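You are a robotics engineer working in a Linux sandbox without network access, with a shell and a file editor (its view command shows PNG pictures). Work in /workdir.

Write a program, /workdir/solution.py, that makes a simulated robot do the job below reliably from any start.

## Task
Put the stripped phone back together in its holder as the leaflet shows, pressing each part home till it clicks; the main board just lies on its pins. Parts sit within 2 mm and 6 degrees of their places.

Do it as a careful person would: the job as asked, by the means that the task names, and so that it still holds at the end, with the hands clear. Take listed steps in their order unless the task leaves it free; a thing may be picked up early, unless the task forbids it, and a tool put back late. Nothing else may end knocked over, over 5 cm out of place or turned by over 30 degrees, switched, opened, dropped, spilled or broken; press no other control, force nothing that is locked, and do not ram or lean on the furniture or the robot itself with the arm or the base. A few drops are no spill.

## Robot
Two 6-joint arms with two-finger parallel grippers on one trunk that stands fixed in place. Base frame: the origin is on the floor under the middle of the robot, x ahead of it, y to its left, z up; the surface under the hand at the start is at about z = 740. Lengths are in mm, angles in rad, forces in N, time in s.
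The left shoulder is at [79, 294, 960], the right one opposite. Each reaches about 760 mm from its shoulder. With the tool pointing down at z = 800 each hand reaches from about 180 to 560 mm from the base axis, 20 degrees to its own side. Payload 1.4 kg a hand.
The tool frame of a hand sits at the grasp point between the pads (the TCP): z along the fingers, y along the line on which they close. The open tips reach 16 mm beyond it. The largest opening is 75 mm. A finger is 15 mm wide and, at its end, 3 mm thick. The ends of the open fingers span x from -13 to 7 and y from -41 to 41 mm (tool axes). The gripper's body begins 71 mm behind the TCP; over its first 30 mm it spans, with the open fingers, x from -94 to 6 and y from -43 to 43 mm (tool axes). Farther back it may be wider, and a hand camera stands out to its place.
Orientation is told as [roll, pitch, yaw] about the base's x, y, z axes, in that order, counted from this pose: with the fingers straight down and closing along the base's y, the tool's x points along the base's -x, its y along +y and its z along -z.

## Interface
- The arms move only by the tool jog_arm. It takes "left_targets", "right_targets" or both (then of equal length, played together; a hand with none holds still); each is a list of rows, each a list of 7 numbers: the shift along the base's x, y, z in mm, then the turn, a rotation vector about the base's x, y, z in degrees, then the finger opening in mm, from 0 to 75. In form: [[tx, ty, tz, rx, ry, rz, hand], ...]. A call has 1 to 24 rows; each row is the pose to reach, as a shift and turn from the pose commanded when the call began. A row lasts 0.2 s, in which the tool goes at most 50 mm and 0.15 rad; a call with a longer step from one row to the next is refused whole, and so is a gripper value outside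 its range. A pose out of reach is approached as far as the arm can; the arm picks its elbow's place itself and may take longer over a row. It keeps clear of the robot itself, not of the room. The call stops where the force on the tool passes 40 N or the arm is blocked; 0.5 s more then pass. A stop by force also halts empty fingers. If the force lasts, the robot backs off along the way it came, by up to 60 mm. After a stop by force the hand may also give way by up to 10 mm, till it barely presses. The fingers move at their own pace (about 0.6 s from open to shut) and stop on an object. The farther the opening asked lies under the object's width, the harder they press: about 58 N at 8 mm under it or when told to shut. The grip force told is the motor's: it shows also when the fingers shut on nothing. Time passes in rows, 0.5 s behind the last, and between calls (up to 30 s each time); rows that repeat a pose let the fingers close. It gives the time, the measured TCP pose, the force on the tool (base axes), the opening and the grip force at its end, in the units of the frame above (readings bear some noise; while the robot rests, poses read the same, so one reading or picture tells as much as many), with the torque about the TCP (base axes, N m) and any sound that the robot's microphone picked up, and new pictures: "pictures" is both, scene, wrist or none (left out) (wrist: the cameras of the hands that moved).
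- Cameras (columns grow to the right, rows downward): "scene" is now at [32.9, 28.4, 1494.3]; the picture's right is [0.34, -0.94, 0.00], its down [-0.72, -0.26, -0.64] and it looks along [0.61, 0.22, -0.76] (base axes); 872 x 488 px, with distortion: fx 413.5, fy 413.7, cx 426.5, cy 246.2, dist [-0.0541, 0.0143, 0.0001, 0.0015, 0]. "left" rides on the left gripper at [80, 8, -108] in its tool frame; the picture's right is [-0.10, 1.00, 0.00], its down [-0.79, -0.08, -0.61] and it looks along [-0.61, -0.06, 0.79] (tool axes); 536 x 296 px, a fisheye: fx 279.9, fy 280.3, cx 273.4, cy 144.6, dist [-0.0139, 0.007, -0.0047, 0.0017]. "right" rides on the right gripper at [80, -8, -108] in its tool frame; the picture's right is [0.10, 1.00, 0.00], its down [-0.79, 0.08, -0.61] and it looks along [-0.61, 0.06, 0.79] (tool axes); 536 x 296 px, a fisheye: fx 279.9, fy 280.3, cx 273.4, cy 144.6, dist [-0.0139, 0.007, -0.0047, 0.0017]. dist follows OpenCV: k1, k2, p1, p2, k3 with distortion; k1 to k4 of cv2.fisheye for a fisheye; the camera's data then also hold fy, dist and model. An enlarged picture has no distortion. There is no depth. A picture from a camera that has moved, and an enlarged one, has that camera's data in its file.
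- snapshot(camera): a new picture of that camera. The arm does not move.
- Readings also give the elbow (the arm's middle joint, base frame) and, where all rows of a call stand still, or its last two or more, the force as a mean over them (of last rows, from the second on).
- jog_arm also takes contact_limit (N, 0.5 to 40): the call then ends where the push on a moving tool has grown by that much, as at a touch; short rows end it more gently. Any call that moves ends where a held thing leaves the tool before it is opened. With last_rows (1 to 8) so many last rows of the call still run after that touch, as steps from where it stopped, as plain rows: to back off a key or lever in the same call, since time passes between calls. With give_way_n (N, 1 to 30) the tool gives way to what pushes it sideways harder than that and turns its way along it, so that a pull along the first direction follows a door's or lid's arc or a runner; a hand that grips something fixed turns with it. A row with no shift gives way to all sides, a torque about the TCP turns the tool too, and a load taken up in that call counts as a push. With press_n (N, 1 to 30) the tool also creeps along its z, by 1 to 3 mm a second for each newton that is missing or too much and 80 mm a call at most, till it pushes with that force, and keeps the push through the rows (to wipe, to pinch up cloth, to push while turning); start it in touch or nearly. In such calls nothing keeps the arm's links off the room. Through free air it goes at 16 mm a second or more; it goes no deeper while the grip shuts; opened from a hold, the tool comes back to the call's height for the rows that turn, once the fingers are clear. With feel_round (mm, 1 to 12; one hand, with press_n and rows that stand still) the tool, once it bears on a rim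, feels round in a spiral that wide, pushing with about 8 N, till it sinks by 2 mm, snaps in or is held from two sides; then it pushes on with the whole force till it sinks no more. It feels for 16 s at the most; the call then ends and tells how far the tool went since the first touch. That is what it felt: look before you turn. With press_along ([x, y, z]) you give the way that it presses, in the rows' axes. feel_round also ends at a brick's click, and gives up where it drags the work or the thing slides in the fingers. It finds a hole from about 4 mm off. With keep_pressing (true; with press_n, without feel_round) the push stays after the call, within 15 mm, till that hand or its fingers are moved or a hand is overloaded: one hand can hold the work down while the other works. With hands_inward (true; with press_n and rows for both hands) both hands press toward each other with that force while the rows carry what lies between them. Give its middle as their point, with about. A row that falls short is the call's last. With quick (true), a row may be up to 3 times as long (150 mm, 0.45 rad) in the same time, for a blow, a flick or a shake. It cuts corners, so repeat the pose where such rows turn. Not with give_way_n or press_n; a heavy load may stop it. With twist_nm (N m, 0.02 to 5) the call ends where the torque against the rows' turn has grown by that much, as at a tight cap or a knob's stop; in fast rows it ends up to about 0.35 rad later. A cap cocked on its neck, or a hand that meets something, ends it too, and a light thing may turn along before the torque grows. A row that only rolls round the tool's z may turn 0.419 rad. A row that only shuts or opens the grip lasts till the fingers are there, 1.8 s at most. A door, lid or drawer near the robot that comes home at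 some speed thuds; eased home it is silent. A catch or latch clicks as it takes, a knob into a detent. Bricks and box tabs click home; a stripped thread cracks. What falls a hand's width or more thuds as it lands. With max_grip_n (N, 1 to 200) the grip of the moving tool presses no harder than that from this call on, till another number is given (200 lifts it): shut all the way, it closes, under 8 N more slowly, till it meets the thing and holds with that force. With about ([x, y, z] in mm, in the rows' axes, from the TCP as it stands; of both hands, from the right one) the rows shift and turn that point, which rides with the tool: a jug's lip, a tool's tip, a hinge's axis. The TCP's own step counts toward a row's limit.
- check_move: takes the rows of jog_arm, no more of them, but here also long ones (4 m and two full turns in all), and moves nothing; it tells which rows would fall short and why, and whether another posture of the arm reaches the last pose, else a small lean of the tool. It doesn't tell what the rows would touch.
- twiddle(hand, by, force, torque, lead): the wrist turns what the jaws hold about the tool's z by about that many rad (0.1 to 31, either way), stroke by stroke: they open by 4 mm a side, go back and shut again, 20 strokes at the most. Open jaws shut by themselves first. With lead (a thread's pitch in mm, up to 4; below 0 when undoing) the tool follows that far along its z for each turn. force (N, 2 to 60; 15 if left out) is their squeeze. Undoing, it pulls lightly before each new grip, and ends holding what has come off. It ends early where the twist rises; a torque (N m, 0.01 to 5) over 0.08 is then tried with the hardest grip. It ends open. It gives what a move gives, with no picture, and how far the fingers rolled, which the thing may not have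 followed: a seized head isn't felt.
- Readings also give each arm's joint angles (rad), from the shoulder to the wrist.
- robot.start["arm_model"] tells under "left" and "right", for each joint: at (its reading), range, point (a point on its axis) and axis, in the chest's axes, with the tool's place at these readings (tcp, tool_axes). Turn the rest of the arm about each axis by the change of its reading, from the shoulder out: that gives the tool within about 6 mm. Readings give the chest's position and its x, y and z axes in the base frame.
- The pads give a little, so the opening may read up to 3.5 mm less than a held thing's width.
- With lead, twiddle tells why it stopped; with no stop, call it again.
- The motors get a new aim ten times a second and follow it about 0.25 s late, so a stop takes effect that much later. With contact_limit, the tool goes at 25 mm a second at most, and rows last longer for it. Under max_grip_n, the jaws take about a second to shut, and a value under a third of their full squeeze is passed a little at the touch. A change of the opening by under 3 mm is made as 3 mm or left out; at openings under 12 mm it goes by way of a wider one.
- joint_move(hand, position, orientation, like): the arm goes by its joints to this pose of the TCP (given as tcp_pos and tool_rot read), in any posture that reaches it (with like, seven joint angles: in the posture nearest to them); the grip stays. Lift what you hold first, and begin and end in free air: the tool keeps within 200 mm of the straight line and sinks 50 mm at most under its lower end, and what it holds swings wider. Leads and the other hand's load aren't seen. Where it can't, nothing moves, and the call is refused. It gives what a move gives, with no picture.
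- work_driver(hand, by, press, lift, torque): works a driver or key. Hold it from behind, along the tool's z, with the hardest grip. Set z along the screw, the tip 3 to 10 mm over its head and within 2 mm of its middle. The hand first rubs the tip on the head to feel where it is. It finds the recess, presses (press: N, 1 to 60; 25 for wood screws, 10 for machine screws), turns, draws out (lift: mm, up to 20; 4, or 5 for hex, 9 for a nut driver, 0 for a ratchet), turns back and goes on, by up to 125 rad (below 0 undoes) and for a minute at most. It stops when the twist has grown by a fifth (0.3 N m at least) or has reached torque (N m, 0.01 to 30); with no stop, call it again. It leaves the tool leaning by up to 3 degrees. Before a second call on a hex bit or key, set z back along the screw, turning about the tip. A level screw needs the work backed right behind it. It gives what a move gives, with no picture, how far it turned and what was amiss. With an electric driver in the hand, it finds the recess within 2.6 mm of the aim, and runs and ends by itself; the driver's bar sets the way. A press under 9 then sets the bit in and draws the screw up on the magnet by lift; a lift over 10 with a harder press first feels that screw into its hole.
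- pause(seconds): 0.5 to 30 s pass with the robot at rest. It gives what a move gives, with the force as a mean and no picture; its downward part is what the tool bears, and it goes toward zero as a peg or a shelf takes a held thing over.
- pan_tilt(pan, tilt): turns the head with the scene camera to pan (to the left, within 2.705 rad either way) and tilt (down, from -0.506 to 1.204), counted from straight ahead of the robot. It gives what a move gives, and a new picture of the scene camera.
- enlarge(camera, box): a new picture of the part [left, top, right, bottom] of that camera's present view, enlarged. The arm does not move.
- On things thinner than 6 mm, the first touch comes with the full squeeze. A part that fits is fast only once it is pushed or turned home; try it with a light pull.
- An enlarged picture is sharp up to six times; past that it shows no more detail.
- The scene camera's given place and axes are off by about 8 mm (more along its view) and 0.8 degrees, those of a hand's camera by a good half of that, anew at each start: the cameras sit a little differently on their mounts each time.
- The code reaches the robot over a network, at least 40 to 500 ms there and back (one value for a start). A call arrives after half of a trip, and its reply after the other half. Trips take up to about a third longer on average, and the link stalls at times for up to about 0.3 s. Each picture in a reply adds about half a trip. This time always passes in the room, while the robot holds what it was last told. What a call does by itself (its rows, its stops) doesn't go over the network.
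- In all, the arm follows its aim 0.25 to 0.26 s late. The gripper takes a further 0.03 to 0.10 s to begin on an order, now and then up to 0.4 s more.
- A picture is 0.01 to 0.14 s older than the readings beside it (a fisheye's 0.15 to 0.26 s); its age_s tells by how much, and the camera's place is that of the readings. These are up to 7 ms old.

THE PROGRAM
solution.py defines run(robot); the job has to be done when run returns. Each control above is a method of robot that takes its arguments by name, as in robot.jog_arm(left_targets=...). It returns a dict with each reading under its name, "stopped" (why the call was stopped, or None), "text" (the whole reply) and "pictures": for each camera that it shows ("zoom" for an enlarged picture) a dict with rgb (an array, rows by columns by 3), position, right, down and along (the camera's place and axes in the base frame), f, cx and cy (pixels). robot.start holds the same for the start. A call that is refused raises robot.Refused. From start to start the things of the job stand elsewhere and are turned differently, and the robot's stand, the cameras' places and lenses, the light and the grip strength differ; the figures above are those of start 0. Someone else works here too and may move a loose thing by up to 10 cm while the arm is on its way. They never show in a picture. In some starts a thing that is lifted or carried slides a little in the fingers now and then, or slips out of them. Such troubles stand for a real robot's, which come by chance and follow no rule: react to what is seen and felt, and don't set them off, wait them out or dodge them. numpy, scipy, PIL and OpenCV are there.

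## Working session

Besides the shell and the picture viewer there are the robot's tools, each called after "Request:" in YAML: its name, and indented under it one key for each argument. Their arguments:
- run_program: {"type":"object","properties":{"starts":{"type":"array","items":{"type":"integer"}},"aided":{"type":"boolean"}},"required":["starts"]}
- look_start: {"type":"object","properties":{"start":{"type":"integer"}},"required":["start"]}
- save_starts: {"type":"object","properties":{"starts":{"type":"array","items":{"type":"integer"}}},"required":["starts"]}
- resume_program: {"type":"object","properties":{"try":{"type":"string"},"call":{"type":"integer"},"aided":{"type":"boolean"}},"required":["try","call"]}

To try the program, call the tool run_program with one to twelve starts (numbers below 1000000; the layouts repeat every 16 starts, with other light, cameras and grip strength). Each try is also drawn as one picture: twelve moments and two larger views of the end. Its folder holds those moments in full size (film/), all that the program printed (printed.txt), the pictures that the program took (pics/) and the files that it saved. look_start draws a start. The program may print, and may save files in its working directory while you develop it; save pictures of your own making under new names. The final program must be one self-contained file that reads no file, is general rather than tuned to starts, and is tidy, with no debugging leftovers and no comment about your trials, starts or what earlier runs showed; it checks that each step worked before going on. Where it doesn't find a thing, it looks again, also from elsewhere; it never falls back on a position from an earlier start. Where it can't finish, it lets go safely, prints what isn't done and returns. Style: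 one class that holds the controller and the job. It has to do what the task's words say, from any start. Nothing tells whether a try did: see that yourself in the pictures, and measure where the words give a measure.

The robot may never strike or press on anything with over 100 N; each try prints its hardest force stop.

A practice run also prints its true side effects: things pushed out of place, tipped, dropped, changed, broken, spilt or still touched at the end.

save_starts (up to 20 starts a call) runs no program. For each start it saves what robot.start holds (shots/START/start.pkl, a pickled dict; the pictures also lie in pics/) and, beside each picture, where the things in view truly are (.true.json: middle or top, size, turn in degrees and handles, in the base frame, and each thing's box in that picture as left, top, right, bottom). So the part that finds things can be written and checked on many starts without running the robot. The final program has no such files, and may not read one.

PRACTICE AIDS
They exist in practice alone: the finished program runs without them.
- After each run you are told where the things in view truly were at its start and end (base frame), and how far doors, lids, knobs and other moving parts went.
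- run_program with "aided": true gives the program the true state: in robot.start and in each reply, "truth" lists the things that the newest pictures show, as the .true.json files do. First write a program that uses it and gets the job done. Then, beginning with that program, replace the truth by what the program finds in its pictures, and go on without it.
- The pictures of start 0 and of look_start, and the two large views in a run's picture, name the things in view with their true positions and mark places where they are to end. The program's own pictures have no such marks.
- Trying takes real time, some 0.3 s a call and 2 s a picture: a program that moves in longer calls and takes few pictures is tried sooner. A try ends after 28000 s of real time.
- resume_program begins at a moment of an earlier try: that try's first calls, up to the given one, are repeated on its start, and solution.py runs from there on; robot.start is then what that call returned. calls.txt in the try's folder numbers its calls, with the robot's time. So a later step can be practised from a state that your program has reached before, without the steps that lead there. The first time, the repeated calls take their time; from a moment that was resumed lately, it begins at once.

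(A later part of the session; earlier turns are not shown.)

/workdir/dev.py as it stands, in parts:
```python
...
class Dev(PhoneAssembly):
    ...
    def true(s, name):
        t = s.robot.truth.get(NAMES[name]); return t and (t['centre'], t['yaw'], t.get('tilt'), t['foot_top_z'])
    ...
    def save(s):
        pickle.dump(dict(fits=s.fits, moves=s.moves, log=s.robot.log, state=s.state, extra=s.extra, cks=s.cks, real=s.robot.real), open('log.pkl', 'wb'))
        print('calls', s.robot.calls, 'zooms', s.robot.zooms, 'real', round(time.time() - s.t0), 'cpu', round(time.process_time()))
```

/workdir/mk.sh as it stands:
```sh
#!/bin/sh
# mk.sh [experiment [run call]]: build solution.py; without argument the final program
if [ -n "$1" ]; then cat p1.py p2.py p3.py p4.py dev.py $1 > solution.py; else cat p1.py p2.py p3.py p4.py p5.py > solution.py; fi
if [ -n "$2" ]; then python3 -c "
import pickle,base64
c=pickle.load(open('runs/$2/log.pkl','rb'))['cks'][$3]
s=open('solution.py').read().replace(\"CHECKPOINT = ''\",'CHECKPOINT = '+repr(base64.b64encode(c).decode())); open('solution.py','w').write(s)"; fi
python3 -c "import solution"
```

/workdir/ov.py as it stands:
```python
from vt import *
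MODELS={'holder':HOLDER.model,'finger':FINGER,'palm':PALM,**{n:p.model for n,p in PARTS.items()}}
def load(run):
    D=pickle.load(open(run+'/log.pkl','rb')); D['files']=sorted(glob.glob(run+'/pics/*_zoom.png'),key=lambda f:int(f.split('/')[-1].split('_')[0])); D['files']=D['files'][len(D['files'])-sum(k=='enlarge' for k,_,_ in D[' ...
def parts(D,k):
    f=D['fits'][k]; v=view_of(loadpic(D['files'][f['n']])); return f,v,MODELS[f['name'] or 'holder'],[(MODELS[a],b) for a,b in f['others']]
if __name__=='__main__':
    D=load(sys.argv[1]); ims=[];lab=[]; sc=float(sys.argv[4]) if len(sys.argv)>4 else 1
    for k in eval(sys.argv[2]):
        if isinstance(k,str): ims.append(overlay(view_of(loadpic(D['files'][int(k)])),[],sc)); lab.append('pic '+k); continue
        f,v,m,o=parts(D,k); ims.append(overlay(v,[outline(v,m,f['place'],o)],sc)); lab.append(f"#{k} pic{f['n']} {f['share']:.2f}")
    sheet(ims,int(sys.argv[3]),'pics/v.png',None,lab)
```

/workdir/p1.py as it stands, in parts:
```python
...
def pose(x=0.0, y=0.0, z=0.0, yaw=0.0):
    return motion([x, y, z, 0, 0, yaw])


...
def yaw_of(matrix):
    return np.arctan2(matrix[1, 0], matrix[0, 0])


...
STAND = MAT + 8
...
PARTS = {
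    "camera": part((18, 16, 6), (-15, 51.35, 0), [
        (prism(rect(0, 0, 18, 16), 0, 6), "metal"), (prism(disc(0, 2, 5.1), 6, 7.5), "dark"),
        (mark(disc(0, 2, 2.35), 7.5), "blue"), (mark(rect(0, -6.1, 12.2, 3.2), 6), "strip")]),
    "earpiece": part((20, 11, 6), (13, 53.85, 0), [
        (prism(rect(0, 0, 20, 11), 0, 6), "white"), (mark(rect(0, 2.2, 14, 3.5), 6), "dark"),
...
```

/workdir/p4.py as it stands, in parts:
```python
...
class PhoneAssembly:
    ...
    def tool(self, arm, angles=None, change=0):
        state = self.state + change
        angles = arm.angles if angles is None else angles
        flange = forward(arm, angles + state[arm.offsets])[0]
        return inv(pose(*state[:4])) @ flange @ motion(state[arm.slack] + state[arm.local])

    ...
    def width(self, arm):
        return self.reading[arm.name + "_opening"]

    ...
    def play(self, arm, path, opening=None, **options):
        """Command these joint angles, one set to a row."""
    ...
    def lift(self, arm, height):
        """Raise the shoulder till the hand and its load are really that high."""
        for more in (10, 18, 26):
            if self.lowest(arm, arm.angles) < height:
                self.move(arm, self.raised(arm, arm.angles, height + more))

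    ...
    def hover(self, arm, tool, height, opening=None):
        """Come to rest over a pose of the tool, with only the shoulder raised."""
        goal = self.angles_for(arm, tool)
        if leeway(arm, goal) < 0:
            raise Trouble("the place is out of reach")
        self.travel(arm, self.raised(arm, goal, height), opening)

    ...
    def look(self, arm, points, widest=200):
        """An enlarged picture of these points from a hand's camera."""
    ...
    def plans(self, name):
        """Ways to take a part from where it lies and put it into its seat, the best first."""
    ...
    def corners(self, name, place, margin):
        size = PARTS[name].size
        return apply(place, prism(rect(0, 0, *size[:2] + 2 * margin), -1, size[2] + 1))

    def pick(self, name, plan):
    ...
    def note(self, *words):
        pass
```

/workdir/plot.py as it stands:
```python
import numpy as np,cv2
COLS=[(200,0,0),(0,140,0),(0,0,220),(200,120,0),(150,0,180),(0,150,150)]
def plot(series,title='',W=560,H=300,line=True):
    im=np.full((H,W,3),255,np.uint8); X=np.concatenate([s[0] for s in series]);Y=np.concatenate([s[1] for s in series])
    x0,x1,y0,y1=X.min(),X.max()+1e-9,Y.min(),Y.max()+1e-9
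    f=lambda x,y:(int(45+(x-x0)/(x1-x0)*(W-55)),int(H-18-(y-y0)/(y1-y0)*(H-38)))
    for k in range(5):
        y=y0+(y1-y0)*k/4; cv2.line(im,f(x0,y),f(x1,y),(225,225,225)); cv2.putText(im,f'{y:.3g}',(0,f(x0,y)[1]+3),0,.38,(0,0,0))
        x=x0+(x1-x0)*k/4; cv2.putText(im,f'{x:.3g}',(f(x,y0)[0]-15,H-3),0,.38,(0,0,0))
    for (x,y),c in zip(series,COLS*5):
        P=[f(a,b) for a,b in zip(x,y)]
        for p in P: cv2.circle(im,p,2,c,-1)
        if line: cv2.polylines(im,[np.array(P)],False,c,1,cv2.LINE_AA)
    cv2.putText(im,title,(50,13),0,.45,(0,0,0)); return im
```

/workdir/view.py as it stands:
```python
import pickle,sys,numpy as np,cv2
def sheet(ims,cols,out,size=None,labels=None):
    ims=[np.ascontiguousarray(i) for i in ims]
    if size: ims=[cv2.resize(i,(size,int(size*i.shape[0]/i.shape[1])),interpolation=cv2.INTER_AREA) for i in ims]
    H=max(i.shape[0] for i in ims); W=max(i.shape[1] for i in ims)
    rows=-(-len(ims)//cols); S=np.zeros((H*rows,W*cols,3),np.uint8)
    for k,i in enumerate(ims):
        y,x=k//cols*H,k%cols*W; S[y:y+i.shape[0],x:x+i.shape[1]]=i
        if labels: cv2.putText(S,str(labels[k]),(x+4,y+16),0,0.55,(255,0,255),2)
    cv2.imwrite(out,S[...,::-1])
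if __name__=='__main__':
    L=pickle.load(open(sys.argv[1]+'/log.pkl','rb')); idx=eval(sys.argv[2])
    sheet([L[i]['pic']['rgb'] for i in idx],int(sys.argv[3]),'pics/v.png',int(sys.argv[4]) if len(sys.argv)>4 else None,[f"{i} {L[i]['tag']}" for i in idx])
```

Request:
resume_program:
  try: "016_start0"
  call: 238
  aided: true

```text
start 0: the program ran to its end; ended at 564 s after 152 calls; force stops 0; side effects: rp cover is still touched; picture: runs/018_start0/film.png
truly, at the start (base frame, mm): main board middle [464.0, 155.0, 756.0], turned -80.0 degrees; processor shield middle [535.0, 80.0, 756.0], turned -58.0 degrees; camera unit middle [595.0, 80.0, 758.0], turned -108.0 degrees; earpiece unit middle [600.0, -130.0, 757.0], turned -78.0 degrees; charging port unit middle [540.0, -133.0, 757.0], turned -160.0 degrees; loudspeaker unit middle [480.0, -130.0, 757.0], turned -65.0 degrees; vibration motor middle [475.0, 80.0, 757.0], turned -90.0 degrees; slim battery middle [560.0, -210.0, 757.0], turned -106.0 degrees; back cover middle [578.0, 165.0, 751.0], turned -90.0 degrees; clamped phone frame middle [530.0, -25.0, 765.0], turned -90.0 degrees; beige job board middle [530.0, -25.0, 748.0], turned -90.0 degrees
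truly, at the end (base frame, mm): main board middle [559.0, -25.0, 781.0], turned -90.0 degrees; processor shield middle [559.0, -25.0, 783.0], turned -90.0 degrees; camera unit middle [582.0, -10.0, 781.0], turned -90.0 degrees; earpiece unit middle [584.0, -38.0, 780.0], turned -91.0 degrees; charging port unit middle [479.0, -25.0, 780.0], turned -90.0 degrees; loudspeaker unit middle [480.0, -42.0, 780.0], turned -90.0 degrees; vibration motor middle [479.0, -7.0, 780.0], turned -82.0 degrees; back cover middle [534.0, -25.0, 784.0], turned -90.0 degrees; clamped phone frame middle [531.0, -25.0, 765.0], turned -90.0 degrees; beige job board middle [530.0, -25.0, 748.0], turned -90.0 degrees; rugged phone leaflet middle [797.0, -45.0, 873.0], turned -84.0 degrees

[347 506s] inspected [-0.1  -0.06  1.    0.6  -0.34 -0.18] ([518.0, -25.0, 781.0] -90.00 0 [777.0, 784.0])
[347 506s] ===== back cover left 0.00 30.00 0.79 0.17 3.94
[351 516s] fit#31 back cover 0.95 191 [-2.87 -0.88 -1.04 -0.47  0.23 -0.02] sd [0.04 0.15 0.11]
[352 518s] over (0.66 1)
[356 522s] pick (0.52 4)
[358 524s] gripped [-0.83 -0.49  0.13  1.75 -1.13 -0.14] 57.30 19.70
[361 528s] fit#32 None 0.86 167 [-0.72  0.58  2.18 -0.07  0.18  0.16] sd [0.06 0.12 0.11]
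[361 528s] fit#33 back cover 0.86 221 [-0.15 -1.14  0.17 -0.12  1.26  0.22] sd [0.04 0.13 0.07]
[361 528s] in hand [-0.15 -1.14  0.17 -0.12  1.26  0.22]
[365 533s] lined up (0.80 4)
[367 534s] fit#34 None 0.87 146 [-0.95  0.19  0.27 -0.02 -0.08 -0.1 ] sd [0.07 0.11 0.13]
[367 534s] fit#35 back cover 0.84 221 [-0.   -0.03 -0.09 -0.05 -0.11 -0.08] sd [0.04 0.12 0.07]
[367 534s] in hand [-0.   -0.03 -0.09 -0.05 -0.11 -0.08]
[374 541s] lined up (0.34 7)
[374 541s] hover [ 0.9   1.26  7.82  0.31 -0.81 -0.06]
[375 544s] down [-0.04  0.88  2.34 -0.08 -0.44 -0.08]
[377 545s] fit#36 None 0.94 136 [ 1.57  1.64  0.42 -0.03 -0.14 -0.17] sd [0.11 0.16 0.13]
[377 545s] fit#37 back cover 0.76 219 [ 0.02 -0.2   0.16 -0.9   0.1   0.01] sd [0.04 0.14 0.07]
[377 545s] in hand [ 0.02 -0.2   0.16 -0.9   0.1   0.01]
[377 545s] seen [-0.76 -0.62  3.42 -0.84 -0.27  0.06] ([533.0, -24.0, 785.0] -90.00 1 [779.0, 791.0])
[381 549s] fit#38 None 0.96 112 [-0.6  -0.83 -0.05 -0.1   0.18  0.12] sd [0.15 0.54 0.26]
[381 549s] fit#39 back cover 0.88 222 [-0.29  1.45  1.3  -1.63 -0.15 -0.19] sd [0.04 0.14 0.09]
[381 549s] inspected [-0.26  1.15  2.32 -1.56 -0.13 -0.18] ([533.0, -24.0, 784.0] -90.00 1 [777.0, 790.0])
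[384 554s] to press (0.65 2)
[385 557s] touched [ 0.53  0.6   0.16  2.25 -1.85 -1.68]
[386 559s] force 8 [-7.03, 4.88, 13.97] [ 0.56 -1.11 -1.39  1.74 -1.57 -1.82] [-1, 99, 42, 25, -22, 3]
[387 560s] force 12 [-4.85, 2.99, 18.2] [ 0.22 -1.78 -2.31  1.45 -1.45 -1.88] [-1, 123, 62, 37, -33, 3]
[388 562s] force 16 [-5.22, 3.5, 22.18] [ 0.   -2.61 -2.93  1.34 -1.34 -1.94] [-1, 151, 74, 55, -45, 4]
[389 563s] force 19 [-5.25, 3.27, 25.73] [-0.53 -3.65 -4.25  1.18 -1.18 -1.97] [-2, 172, 81, 69, -54, 5]
[390 564s] STOPPED stopped in row 4 (left hand): the arm was blocked (hand on something outside); the commanded pose is now the measured one
the left arm was stopped (stopped in row 4 (left hand): the arm was blocked (hand on something outside); the commanded pose is now the measured one)
calls 390 zooms 22 real 377 cpu 11
```

```bash
cd /workdir && head -98 runs/018_start0/printed.txt | grep -v "in hand" | cut -c1-170; python3 ov.py runs/018_start0 "[0,4,6,8,9,13,15,17,19,20,24,26,28,31,32,33,36,37,38,39]" 5 0.7
```

```text
[238 352s] ===== main board left 1.57 -34.00 0.81 0.11 -0.48
[242 364s] fit#0 main board 0.95 213 [ 0.   -1.84 -2.37  0.05  0.13  2.26] sd [0.02 0.02 0.16]
[244 367s] over (0.60 2)
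[247 370s] pick (0.54 3)
[249 373s] gripped [ 0.07 -0.7   0.51  0.21 -0.21  0.08] 21.20 20.30
[252 378s] fit#1 None 0.89 227 [ 0.92  0.03  0.23 -0.72  0.23 -0.28] sd [0.02 0.03 0.14]
[252 378s] fit#2 main board 0.89 203 [-0.64  0.01  0.14 -0.35  0.82 -0.34] sd [0.02 0.03 0.16]
[254 381s] lined up (0.89 2)
[256 382s] fit#3 None 0.79 344 [ 0.03  0.06  0.54 -0.17 -0.09  0.03] sd [0.03 0.03 0.17]
[256 382s] fit#4 main board 0.89 183 [ 0.01 -0.04 -0.48 -0.52  0.24  0.15] sd [0.02 0.03 0.16]
[260 386s] lined up (0.41 4)
[260 386s] hover [0.37 1.49 8.06 0.59 0.1  0.2 ]
[261 389s] down [ 0.2  -1.09  1.5  -0.35 -0.31 -0.05]
[263 390s] fit#5 None 0.86 381 [-0.03 -0.4   0.92 -0.32 -0.54 -0.05] sd [0.03 0.03 0.18]
[263 390s] fit#6 main board 0.93 176 [-0.02 -0.02  0.72 -0.21 -0.27 -0.19] sd [0.03 0.03 0.19]
[263 390s] seen [ 0.38 -0.37  2.6  -0.07 -0.17 -0.18] ([558.0, -25.0, 784.0] -90.00 4 [781.0, 787.0])
[267 394s] fit#7 None 0.80 366 [ 0.05  0.27  0.1  -0.15 -0.13 -0.14] sd [0.03 0.03 0.18]
[267 394s] fit#8 main board 0.95 198 [ 0.4  -0.01 -0.26  1.43  0.72 -0.03] sd [0.02 0.04 0.21]
[267 394s] inspected [ 0.4  -0.01  0.75  1.42  0.71 -0.03] ([559.0, -25.0, 781.0] -90.00 0 [779.0, 783.0])
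[267 394s] ===== shield right 0.00 34.00 0.89 0.18 0.59
[272 409s] fit#9 shield 0.69 149 [-0.82 -0.15  0.06 -0.17  0.27  2.01] sd [0.04 0.25 0.14]
[274 412s] over (0.28 2)
[283 422s] pick (0.80 9)
[285 425s] gripped [-0.29  0.28  0.91  2.24 -0.63 -0.18] 28.80 19.00
[288 428s] fit#10 None 0.77 365 [ 0.56  0.91  0.29  0.5   0.   -0.19] sd [0.03 0.11 0.07]
[288 428s] fit#11 shield 0.32 94 [-0.15 -0.03 -0.07 -0.89 -0.57  0.07] sd [0.1  0.56 0.22]
[290 431s] lined up (0.56 2)
[292 431s] fit#12 None 0.80 327 [-0.94 -0.29 -0.27  0.06  0.06  0.1 ] sd [0.03 0.11 0.06]
[292 431s] fit#13 shield 0.45 86 [-0.05 -0.96 -0.65 -1.75  0.21 -0.15] sd [0.09 0.36 0.15]
[296 436s] lined up (0.51 4)
[296 436s] hover [-0.83  0.96  6.38 -2.03 -0.61 -0.02]
[297 439s] down [ 0.72 -0.79 -0.32 -2.52 -1.26  0.12]
[299 440s] fit#14 None 0.81 339 [ 0.78  0.39  0.11  0.16  0.09 -0.17] sd [0.03 0.12 0.06]
[299 440s] fit#15 shield 0.38 93 [-0.06 -0.18 -0.16 -0.21  0.68 -0.28] sd [0.1  0.52 0.21]
[299 440s] seen [-0.72 -0.75  0.65 -2.65 -0.63 -0.04] ([558.0, -24.0, 789.0] -90.00 15 [783.0, 795.0])
[303 444s] fit#16 None 0.87 370 [-0.45 -0.49  0.42 -0.51 -0.    0.08] sd [0.03 0.12 0.07]
[303 444s] fit#17 shield 0.75 100 [ 0.91 -0.46  0.47 -0.53 -0.14 -0.28] sd [0.05 0.32 0.14]
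[303 444s] inspected [ 0.91 -0.46  1.47 -0.53 -0.14 -0.28] ([558.0, -26.0, 784.0] -90.00 0 [782.0, 786.0])
[304 446s] to press (0.87 0)
[305 449s] touched [-0.02  1.88 -0.68  3.25 -0.84  0.55]
[306 451s] force 8 [-5.35, -3.36, 13.31] [-1.79 -0.14 -3.67  2.96 -0.88  0.8 ] [-2, 102, 31, 56, -31, 5]
[307 452s] HEARD snap
[307 452s] force 12 [-1.65, -0.43, 18.6] [-1.3  -0.93 -5.57  2.73 -0.84  0.89] [-1, 129, 43, 83, -44, 6]
[311 456s] fit#18 None 0.83 365 [ 0.84  0.43  0.2   0.07  0.17 -0.1 ] sd [0.03 0.13 0.07]
[311 456s] fit#19 shield 0.89 72 [ 0.25 -0.03 -0.93  0.62 -0.38  0.16] sd [0.05 0.34 0.16]
[311 456s] inspected [ 0.25 -0.03  0.07  0.62 -0.38  0.16] ([559.0, -25.0, 783.0] -90.00 0 [781.0, 785.0])
[311 456s] ===== battery right 4.71 -30.00 -0.13 0.12 0.34
[315 465s] fit#20 battery 0.97 349 [ 0.93  1.   -0.17  0.08 -0.06 -1.19] sd [0.04 0.04 0.14]
[316 467s] over (0.37 1)
[318 469s] pick (0.45 2)
[320 472s] gripped [-0.36  0.03  0.17  0.8   1.71 -1.61] 51.20 23.10
[323 476s] fit#21 None 0.90 125 [-0.27 -0.17  0.8   0.17  0.09  0.06] sd [0.08 0.04 0.21]
[323 476s] fit#22 battery 0.95 245 [-0.47 -0.16 -0.19 -0.69 -0.16  1.63] sd [0.05 0.05 0.16]
[324 477s] lined up (0.77 1)
[326 478s] fit#23 None 0.92 193 [-0.72 -0.19  0.45  0.07  0.06  0.06] sd [0.04 0.04 0.12]
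[326 478s] fit#24 battery 0.88 193 [ 0.06 -0.02  0.08 -0.24 -0.31  0.02] sd [0.05 0.06 0.19]
[331 484s] lined up (0.49 5)
[331 484s] hover [-0.54  1.53  7.41 -0.43  0.33  0.23]
[332 486s] down [-0.66 -1.07  0.94 -1.43  1.15  0.45]
[334 487s] fit#25 None 0.97 394 [ 0.39 -0.21 -0.12 -0.04  0.09 -0.03] sd [0.03 0.04 0.1 ]
[334 487s] fit#26 battery 0.95 164 [-0.05 -0.03  0.17 -0.15  0.43 -0.09] sd [0.06 0.06 0.2 ]
[334 487s] seen [-0.54 -0.02  2.64 -1.4   1.61  0.3 ] ([518.0, -24.0, 782.0] -90.00 3 [777.0, 787.0])
[337 491s] fit#27 None 0.90 364 [-0.46  0.21  0.38  0.18 -0.06  0.09] sd [0.03 0.03 0.09]
[337 491s] fit#28 battery 0.85 184 [-0.29 -0.01  1.37  0.25 -0.26 -0.09] sd [0.08 0.09 0.27]
[337 491s] inspected [-0.29 -0.01  2.37  0.25 -0.26 -0.09] ([518.0, -25.0, 782.0] -90.00 0 [778.0, 785.0])
[340 496s] to press (0.28 2)
[341 499s] touched [-0.54 -0.38  1.68  0.89  1.63  0.41]
[342 500s] force 8 [-2.36, -1.64, 13.23] [ 0.44 -0.63 -1.55  0.81  0.94  0.42] [3, 94, 27, 31, 130, 2]
[343 502s] HEARD snap
[343 502s] force 12 [-3.11, -1.67, 17.3] [ 1.29 -1.11 -3.84  0.67  0.77  0.4 ] [4, 116, 39, 46, 188, 3]
[347 506s] fit#29 None 0.92 415 [ 0.79  0.45  0.3  -0.33  0.33 -0.1 ] sd [0.03 0.02 0.13]
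[347 506s] fit#30 battery 1.00 82 [-0.1  -0.06  0.    0.6  -0.34 -0.18] sd [0.15 0.1  0.4 ]
[347 506s] inspected [-0.1  -0.06  1.    0.6  -0.34 -0.18] ([518.0, -25.0, 781.0] -90.00 0 [777.0, 784.0])
[347 506s] ===== back cover left 0.00 30.00 0.79 0.17 3.94
[351 516s] fit#31 back cover 0.95 191 [-2.87 -0.88 -1.04 -0.47  0.23 -0.02] sd [0.04 0.15 0.11]
[352 518s] over (0.66 1)
[356 522s] pick (0.52 4)
[358 524s] gripped [-0.83 -0.49  0.13  1.75 -1.13 -0.14] 57.30 19.70
[361 528s] fit#32 None 0.86 167 [-0.72  0.58  2.18 -0.07  0.18  0.16] sd [0.06 0.12 0.11]
[361 528s] fit#33 back cover 0.86 221 [-0.15 -1.14  0.17 -0.12  1.26  0.22] sd [0.04 0.13 0.07]
[365 533s] lined up (0.80 4)
[367 534s] fit#34 None 0.87 146 [-0.95  0.19  0.27 -0.02 -0.08 -0.1 ] sd [0.07 0.11 0.13]
[367 534s] fit#35 back cover 0.84 221 [-0.   -0.03 -0.09 -0.05 -0.11 -0.08] sd [0.04 0.12 0.07]
[374 541s] lined up (0.34 7)
[374 541s] hover [ 0.9   1.26  7.82  0.31 -0.81 -0.06]
[375 544s] down [-0.04  0.88  2.34 -0.08 -0.44 -0.08]
[377 545s] fit#36 None 0.94 136 [ 1.57  1.64  0.42 -0.03 -0.14 -0.17] sd [0.11 0.16 0.13]
```

View /workdir/pics/v.png

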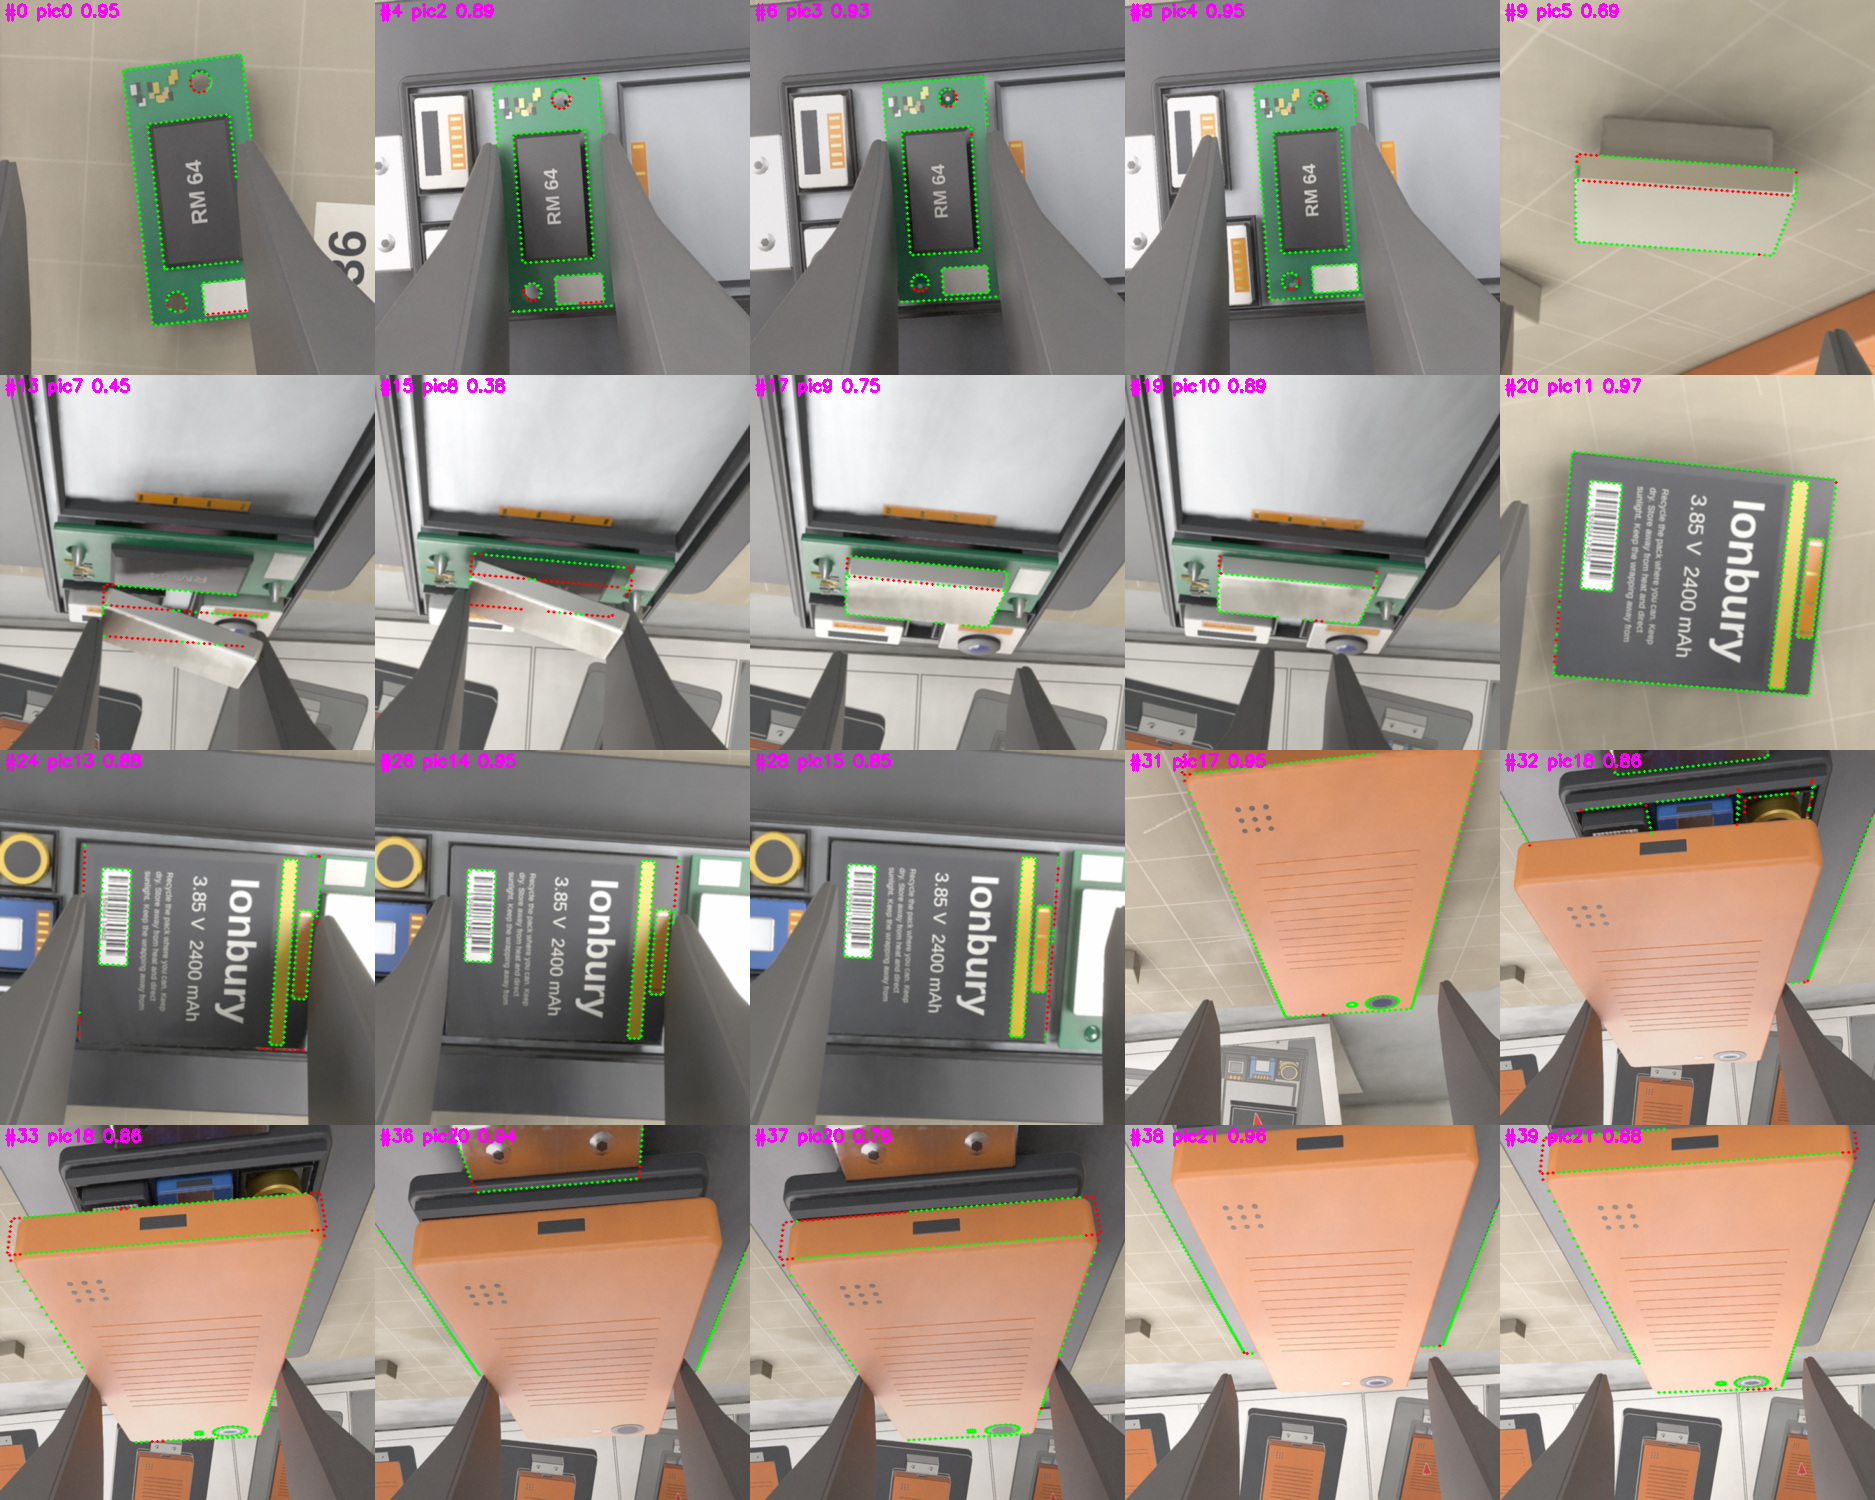

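```bash
cd /workdir && cat > x2.py <<'E'
def run(robot):
    job = Dev(robot); arm = job.arms[1]
    def peek(tag):
        job.look(arm, job.corners('shield', job.tool(arm) @ arm.load.place, 8)); job.note(tag, job.true('shield'), job.width(arm))
    try:
        arm.load = Record(name='shield', place=inv(job.tool(arm)) @ job.places.pop('shield'))
        peek('gripped')
        job.lift(arm, -10); peek('lifted')
        job.lift(arm, 30); peek('lifted more')
        job.hover(arm, PARTS['shield'].seat @ inv(arm.load.place), 20); peek('hover')
    finally:
        job.save()
E
./mk.sh x2.py 018_start0 285; python3 ov.py runs/018_start0 "[31,33,32,35,34,37,36,'21']" 4 0.9
```

```text
(no output)
```

View /workdir/pics/v.png

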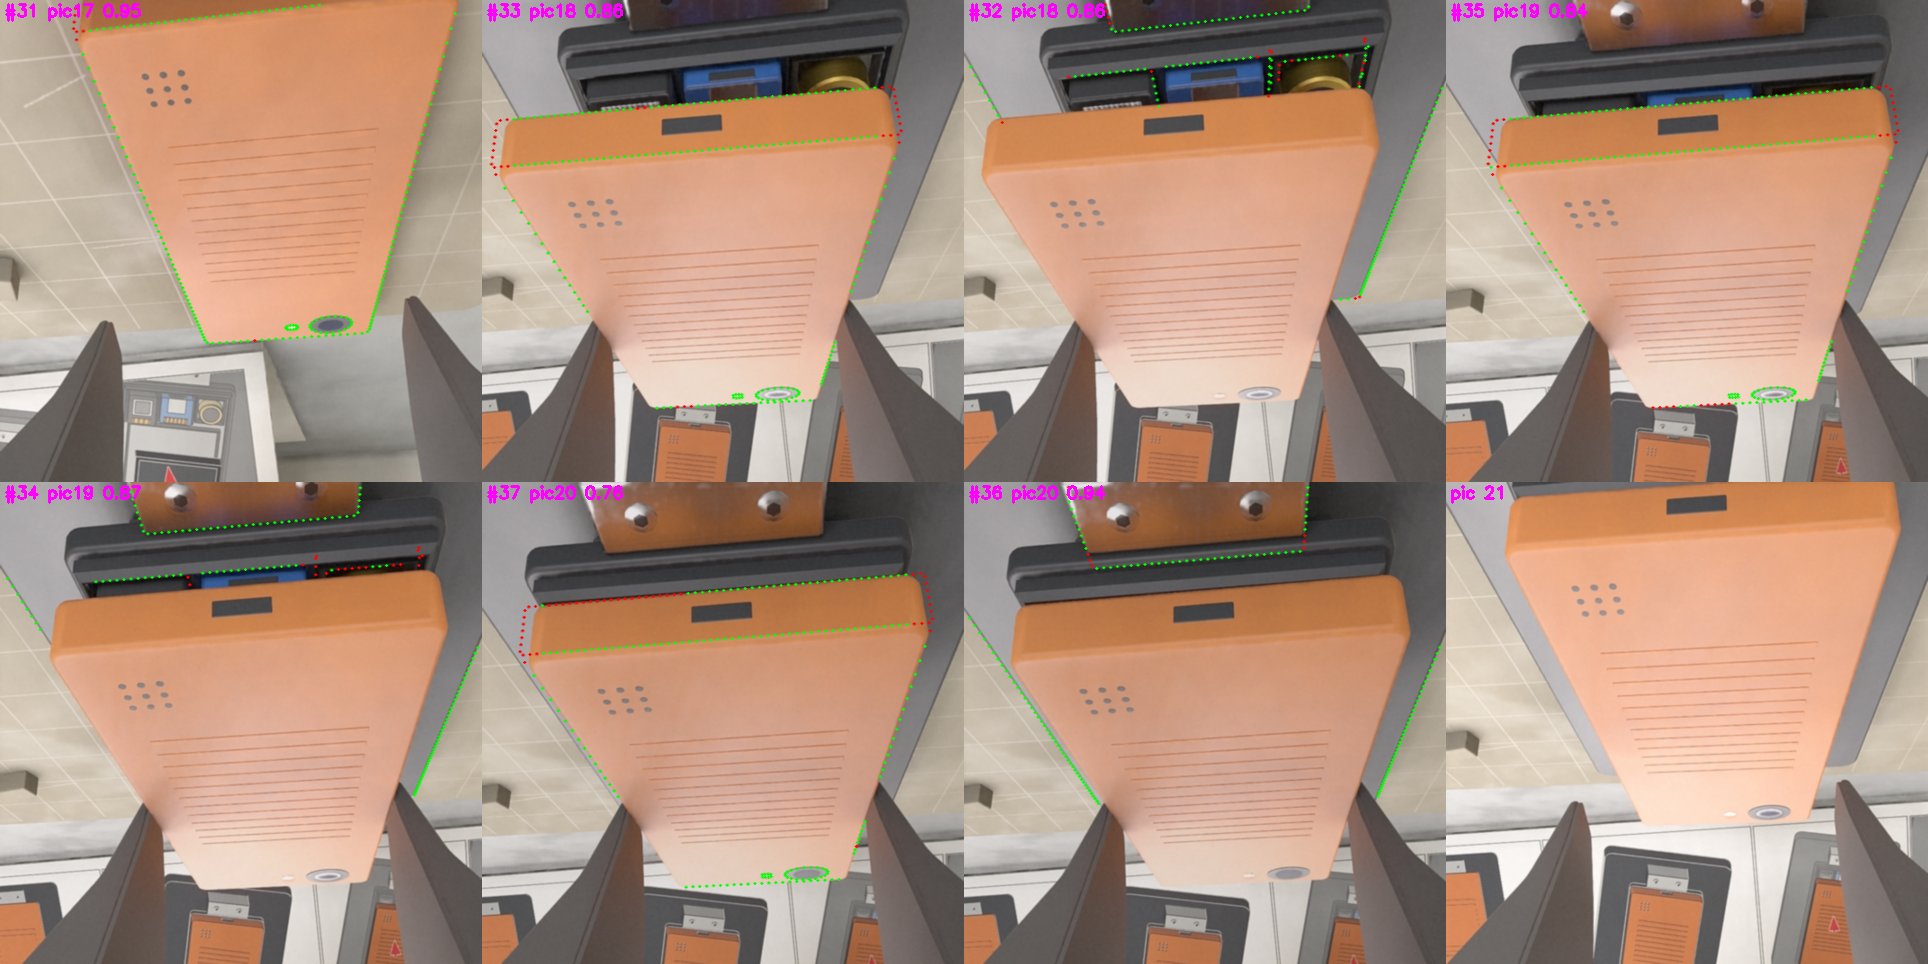

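Request:
resume_program:
  try: "018_start0"
  call: 285
  aided: true

```text
start 0: the program ran to its end; ended at 434 s after 11 calls; force stops 0; side effects: rp shield is still touched; picture: runs/019_start0/film.png
truly, at the start (base frame, mm): main board middle [464.0, 155.0, 756.0], turned -80.0 degrees; processor shield middle [535.0, 80.0, 756.0], turned -58.0 degrees; camera unit middle [595.0, 80.0, 758.0], turned -108.0 degrees; earpiece unit middle [600.0, -130.0, 757.0], turned -78.0 degrees; charging port unit middle [540.0, -133.0, 757.0], turned -160.0 degrees; loudspeaker unit middle [480.0, -130.0, 757.0], turned -65.0 degrees; vibration motor middle [475.0, 80.0, 757.0], turned -90.0 degrees; slim battery middle [560.0, -210.0, 757.0], turned -106.0 degrees; back cover middle [578.0, 165.0, 751.0], turned -90.0 degrees; clamped phone frame middle [530.0, -25.0, 765.0], turned -90.0 degrees; beige job board middle [530.0, -25.0, 748.0], turned -90.0 degrees
truly, at the end (base frame, mm): main board middle [559.0, -25.0, 781.0], turned -90.0 degrees; processor shield middle [559.0, -18.0, 800.0], turned -89.0 degrees; camera unit middle [582.0, -10.0, 781.0], turned -90.0 degrees; earpiece unit middle [584.0, -38.0, 780.0], turned -91.0 degrees; charging port unit middle [478.0, -25.0, 780.0], turned -90.0 degrees; loudspeaker unit middle [479.0, -42.0, 780.0], turned -90.0 degrees; vibration motor middle [478.0, -7.0, 780.0], turned -82.0 degrees; slim battery middle [560.0, -210.0, 757.0], turned -106.0 degrees; back cover middle [578.0, 165.0, 751.0], turned -90.0 degrees; clamped phone frame middle [530.0, -25.0, 765.0], turned -90.0 degrees; beige job board middle [530.0, -25.0, 748.0], turned -90.0 degrees; rugged phone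 leaflet middle [797.0, -45.0, 873.0], turned -84.0 degrees
[287 425s] gripped ([535.0, 81.0, 760.0] -59.00 15 [754.0, 766.0]) 28.80
[290 428s] lifted ([539.0, 85.0, 779.0] -58.00 16 [773.0, 785.0]) 28.80
[293 430s] lifted more ([549.0, 92.0, 830.0] -57.00 17 [823.0, 837.0]) 28.80
[296 434s] hover ([559.0, -18.0, 800.0] -89.00 16 [794.0, 806.0]) 28.80
calls 296 zooms 4 real 24 cpu 1
```

```bash
cd /workdir && cat > x2.py <<'E'
class X(Dev):
    def grip(s, arm, opening):
        if opening < 30:
            if s.mode == 'two': super().grip(arm, 33.5)
            if s.mode == 'slow':
                s.play(arm, [arm.command] * 8, 0, max_grip_n=7); s.note('slow', s.width(arm), s.reading['right_gripper_force'])
                s.play(arm, [arm.command] * 4, 0, max_grip_n=22); return
        s.play(arm, [arm.command] * 5, opening, max_grip_n=200)

def run(robot):
    job = X(robot); arm = job.arms[1]
    try:
        for depth, job.mode in [(4.2, 'direct'), (2.8, 'two'), (2.8, 'slow'), (4.2, 'two'), (4.2, 'slow'), (4.2, 'direct'), (4.2, 'two'), (4.2, 'slow')]:
            PARTS['shield'].grip = depth
            p = [p for p in job.plans('shield') if p.arm is arm][0]
            try: job.pick('shield', p)
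            except Trouble as e: print(e); break
            job.look(arm, job.corners('shield', job.tool(arm) @ arm.load.place, 8)); job.note('=====', depth, job.mode, job.true('shield'), job.width(arm))
            job.places['shield'] = job.tool(arm) @ arm.load.place; job.places['shield'] = pose(*job.places['shield'][:2, 3], STAND, yaw_of(job.places['shield']))
            job.grip(arm, 44); arm.load = None; job.lift(arm, -10)
    finally:
        job.save()
E
./mk.sh x2.py 018_start0 267
```

```text
(no output)
```

Request:
resume_program:
  try: "018_start0"
  call: 267
  aided: true

```text
start 0: the program ran to its end; ended at 569 s after 133 calls; force stops 0; side effects: none; picture: runs/020_start0/film.png
truly, at the start (base frame, mm): main board middle [464.0, 155.0, 756.0], turned -80.0 degrees; processor shield middle [535.0, 80.0, 756.0], turned -58.0 degrees; camera unit middle [595.0, 80.0, 758.0], turned -108.0 degrees; earpiece unit middle [600.0, -130.0, 757.0], turned -78.0 degrees; charging port unit middle [540.0, -133.0, 757.0], turned -160.0 degrees; loudspeaker unit middle [480.0, -130.0, 757.0], turned -65.0 degrees; vibration motor middle [475.0, 80.0, 757.0], turned -90.0 degrees; slim battery middle [560.0, -210.0, 757.0], turned -106.0 degrees; back cover middle [578.0, 165.0, 751.0], turned -90.0 degrees; clamped phone frame middle [530.0, -25.0, 765.0], turned -90.0 degrees; beige job board middle [530.0, -25.0, 748.0], turned -90.0 degrees
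truly, at the end (base frame, mm): main board middle [559.0, -25.0, 781.0], turned -90.0 degrees; processor shield middle [533.0, 81.0, 756.0], turned -55.0 degrees; camera unit middle [582.0, -10.0, 781.0], turned -90.0 degrees; earpiece unit middle [584.0, -38.0, 780.0], turned -91.0 degrees; charging port unit middle [478.0, -25.0, 780.0], turned -90.0 degrees; loudspeaker unit middle [479.0, -42.0, 780.0], turned -90.0 degrees; vibration motor middle [478.0, -7.0, 780.0], turned -82.0 degrees; back cover middle [578.0, 165.0, 751.0], turned -90.0 degrees; clamped phone frame middle [530.0, -25.0, 765.0], turned -90.0 degrees; beige job board middle [530.0, -25.0, 748.0], turned -90.0 degrees; rugged phone leaflet middle [797.0, -45.0, 873.0], turned -84.0 degrees
[272 409s] fit#0 shield 0.67 140 [-0.61  0.34  0.6  -0.1   0.34  2.07] sd [0.04 0.24 0.1 ]
[273 411s] over (0.57 1)
[282 421s] pick (1.03 9)
[284 423s] gripped [ 0.68 -1.46  0.36  3.11  2.15  0.43] 29.40 21.20
[285 423s] ===== 4.20 direct ([535.0, 80.0, 758.0] -57.00 5 [754.0, 761.0]) 29.40
[290 432s] fit#1 shield 0.71 150 [-1.53 -0.24  0.39 -0.13  0.36  0.37] sd [0.04 0.24 0.14]
[291 433s] over (0.38 1)
[295 437s] pick (0.77 4)
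[298 442s] gripped [ 0.12 -1.17  0.38  1.23  1.   -0.18] 29.20 22.20
[300 442s] ===== 2.80 two ([534.0, 81.0, 759.0] -57.00 9 [755.0, 763.0]) 29.20
[305 450s] fit#2 shield 0.71 147 [-0.65  0.27  0.21 -0.06  0.23  0.22] sd [0.04 0.25 0.14]
[306 451s] over (0.24 1)
[312 458s] pick (0.50 6)
[314 462s] slow 29.60 9.30
[315 463s] gripped [-0.24 -0.89 -0.48  1.3   0.87  0.16] 29.40 17.60
[317 464s] ===== 2.80 slow ([534.0, 81.0, 757.0] -57.00 0 [755.0, 759.0]) 29.40
[322 472s] fit#3 shield 0.68 141 [-0.66 -0.67  0.53 -0.1   0.32  0.26] sd [0.04 0.25 0.11]
[322 472s] over (0.96 0)
[329 480s] pick (0.89 7)
[332 485s] gripped [ 0.44 -1.6   0.12  2.72  0.99  0.14] 29.40 22.60
[334 485s] ===== 4.20 two ([534.0, 81.0, 757.0] -58.00 2 [754.0, 759.0]) 29.40
[339 493s] fit#4 shield 0.69 140 [ 0.68  0.25  0.65 -0.12  0.33 -0.79] sd [0.04 0.24 0.09]
[340 494s] over (0.36 1)
[349 504s] pick (0.80 9)
[351 508s] slow 29.60 6.90
[352 509s] gripped [-0.33  0.83 -0.4   3.48 -1.07 -0.41] 29.40 21.00
[354 510s] ===== 4.20 slow ([534.0, 81.0, 757.0] -57.00 0 [755.0, 759.0]) 29.40
[359 518s] fit#5 shield 0.70 142 [ 0.92 -0.    0.54 -0.1   0.28  0.23] sd [0.04 0.24 0.1 ]
[360 519s] over (0.99 1)
[362 522s] pick (0.70 2)
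[364 524s] gripped [-0.12 -0.39  0.57  2.86  0.69  0.11] 29.00 17.50
[365 524s] ===== 4.20 direct ([535.0, 80.0, 759.0] -57.00 13 [754.0, 764.0]) 29.00
[370 532s] fit#6 shield 0.67 140 [ 0.52 -0.19  0.39 -0.02  0.22  0.18] sd [0.04 0.23 0.09]
[370 532s] over (0.36 0)
[377 540s] pick (0.92 7)
[380 544s] gripped [ 0.03 -1.58  0.24  2.59  1.39  0.54] 29.20 23.20
[381 544s] ===== 4.20 two ([534.0, 81.0, 759.0] -56.00 9 [754.0, 763.0]) 29.20
[386 552s] fit#7 shield 0.69 140 [-0.28 -0.5   0.56 -0.06  0.26  0.72] sd [0.04 0.24 0.1 ]
[387 553s] over (0.65 1)
[393 559s] pick (0.68 6)
[395 563s] slow 29.60 9.10
[396 565s] gripped [-0.76  0.58  0.22  3.4   0.7   0.7 ] 29.40 17.40
[398 566s] ===== 4.20 slow ([533.0, 81.0, 756.0] -55.00 0 [754.0, 758.0]) 29.40
calls 400 zooms 16 real 229 cpu 13
```

```bash
cd /workdir
cat > an6.py <<'E'
import pickle,numpy as np,sys
from plot import plot
from view import sheet
np.set_printoptions(precision=2,suppress=True,linewidth=200)
M=[m for r in sys.argv[1:] for m in pickle.load(open(r+'/log.pkl','rb'))['moves']]
S=np.array([m[1] for m in M])*1e3; G=np.array([m[2] for m in M])*1e3; F=np.array([m[3][(m[1]>0).astype(int),np.arange(6)] for m in M])*1e3
A=np.sign(S)*F+S/.44; L=np.array([m[0]=='left' for m in M]); print(len(M))
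ims=[plot([(A[k,j],G[k,j]) for k in (L,~L)],f'j{j} gone vs pulse',line=False) for j in range(6)]+[plot([(S[k,j],G[k,j]) for k in (L,~L)],f'j{j} gone vs step',line=False) for j in range(6)]
sheet(ims,3,'pics/v.png')
for j in range(6):
    c,*_=np.linalg.lstsq(S,G[:,j],rcond=None); r=G[:,j]-S@c; on=S[:,j]!=0
    print(j,c,'sd on',r[on].std().round(2),'off',r[~on].std().round(2),on.sum())
E
python3 an6.py runs/016_start0 runs/018_start0 runs/020_start0
```

```text
121
0 [ 0.75  0.05 -0.02 -0.02  0.07  0.  ] sd on 2.03 off 0.91 22
1 [ 0.39  1.14  0.05  0.07 -0.06  0.08] sd on 4.82 off 1.64 41
2 [-0.18  0.12  0.68 -0.16  0.04 -0.04] sd on 10.82 off 3.58 14
3 [ 0.16 -0.11  0.13  0.88 -0.06  0.04] sd on 4.85 off 3.24 73
4 [0.1  0.09 0.03 0.01 0.85 0.04] sd on 3.0 off 1.52 85
5 [-0.03  0.07  0.02  0.01  0.03  0.9 ] sd on 2.16 off 1.17 94
```

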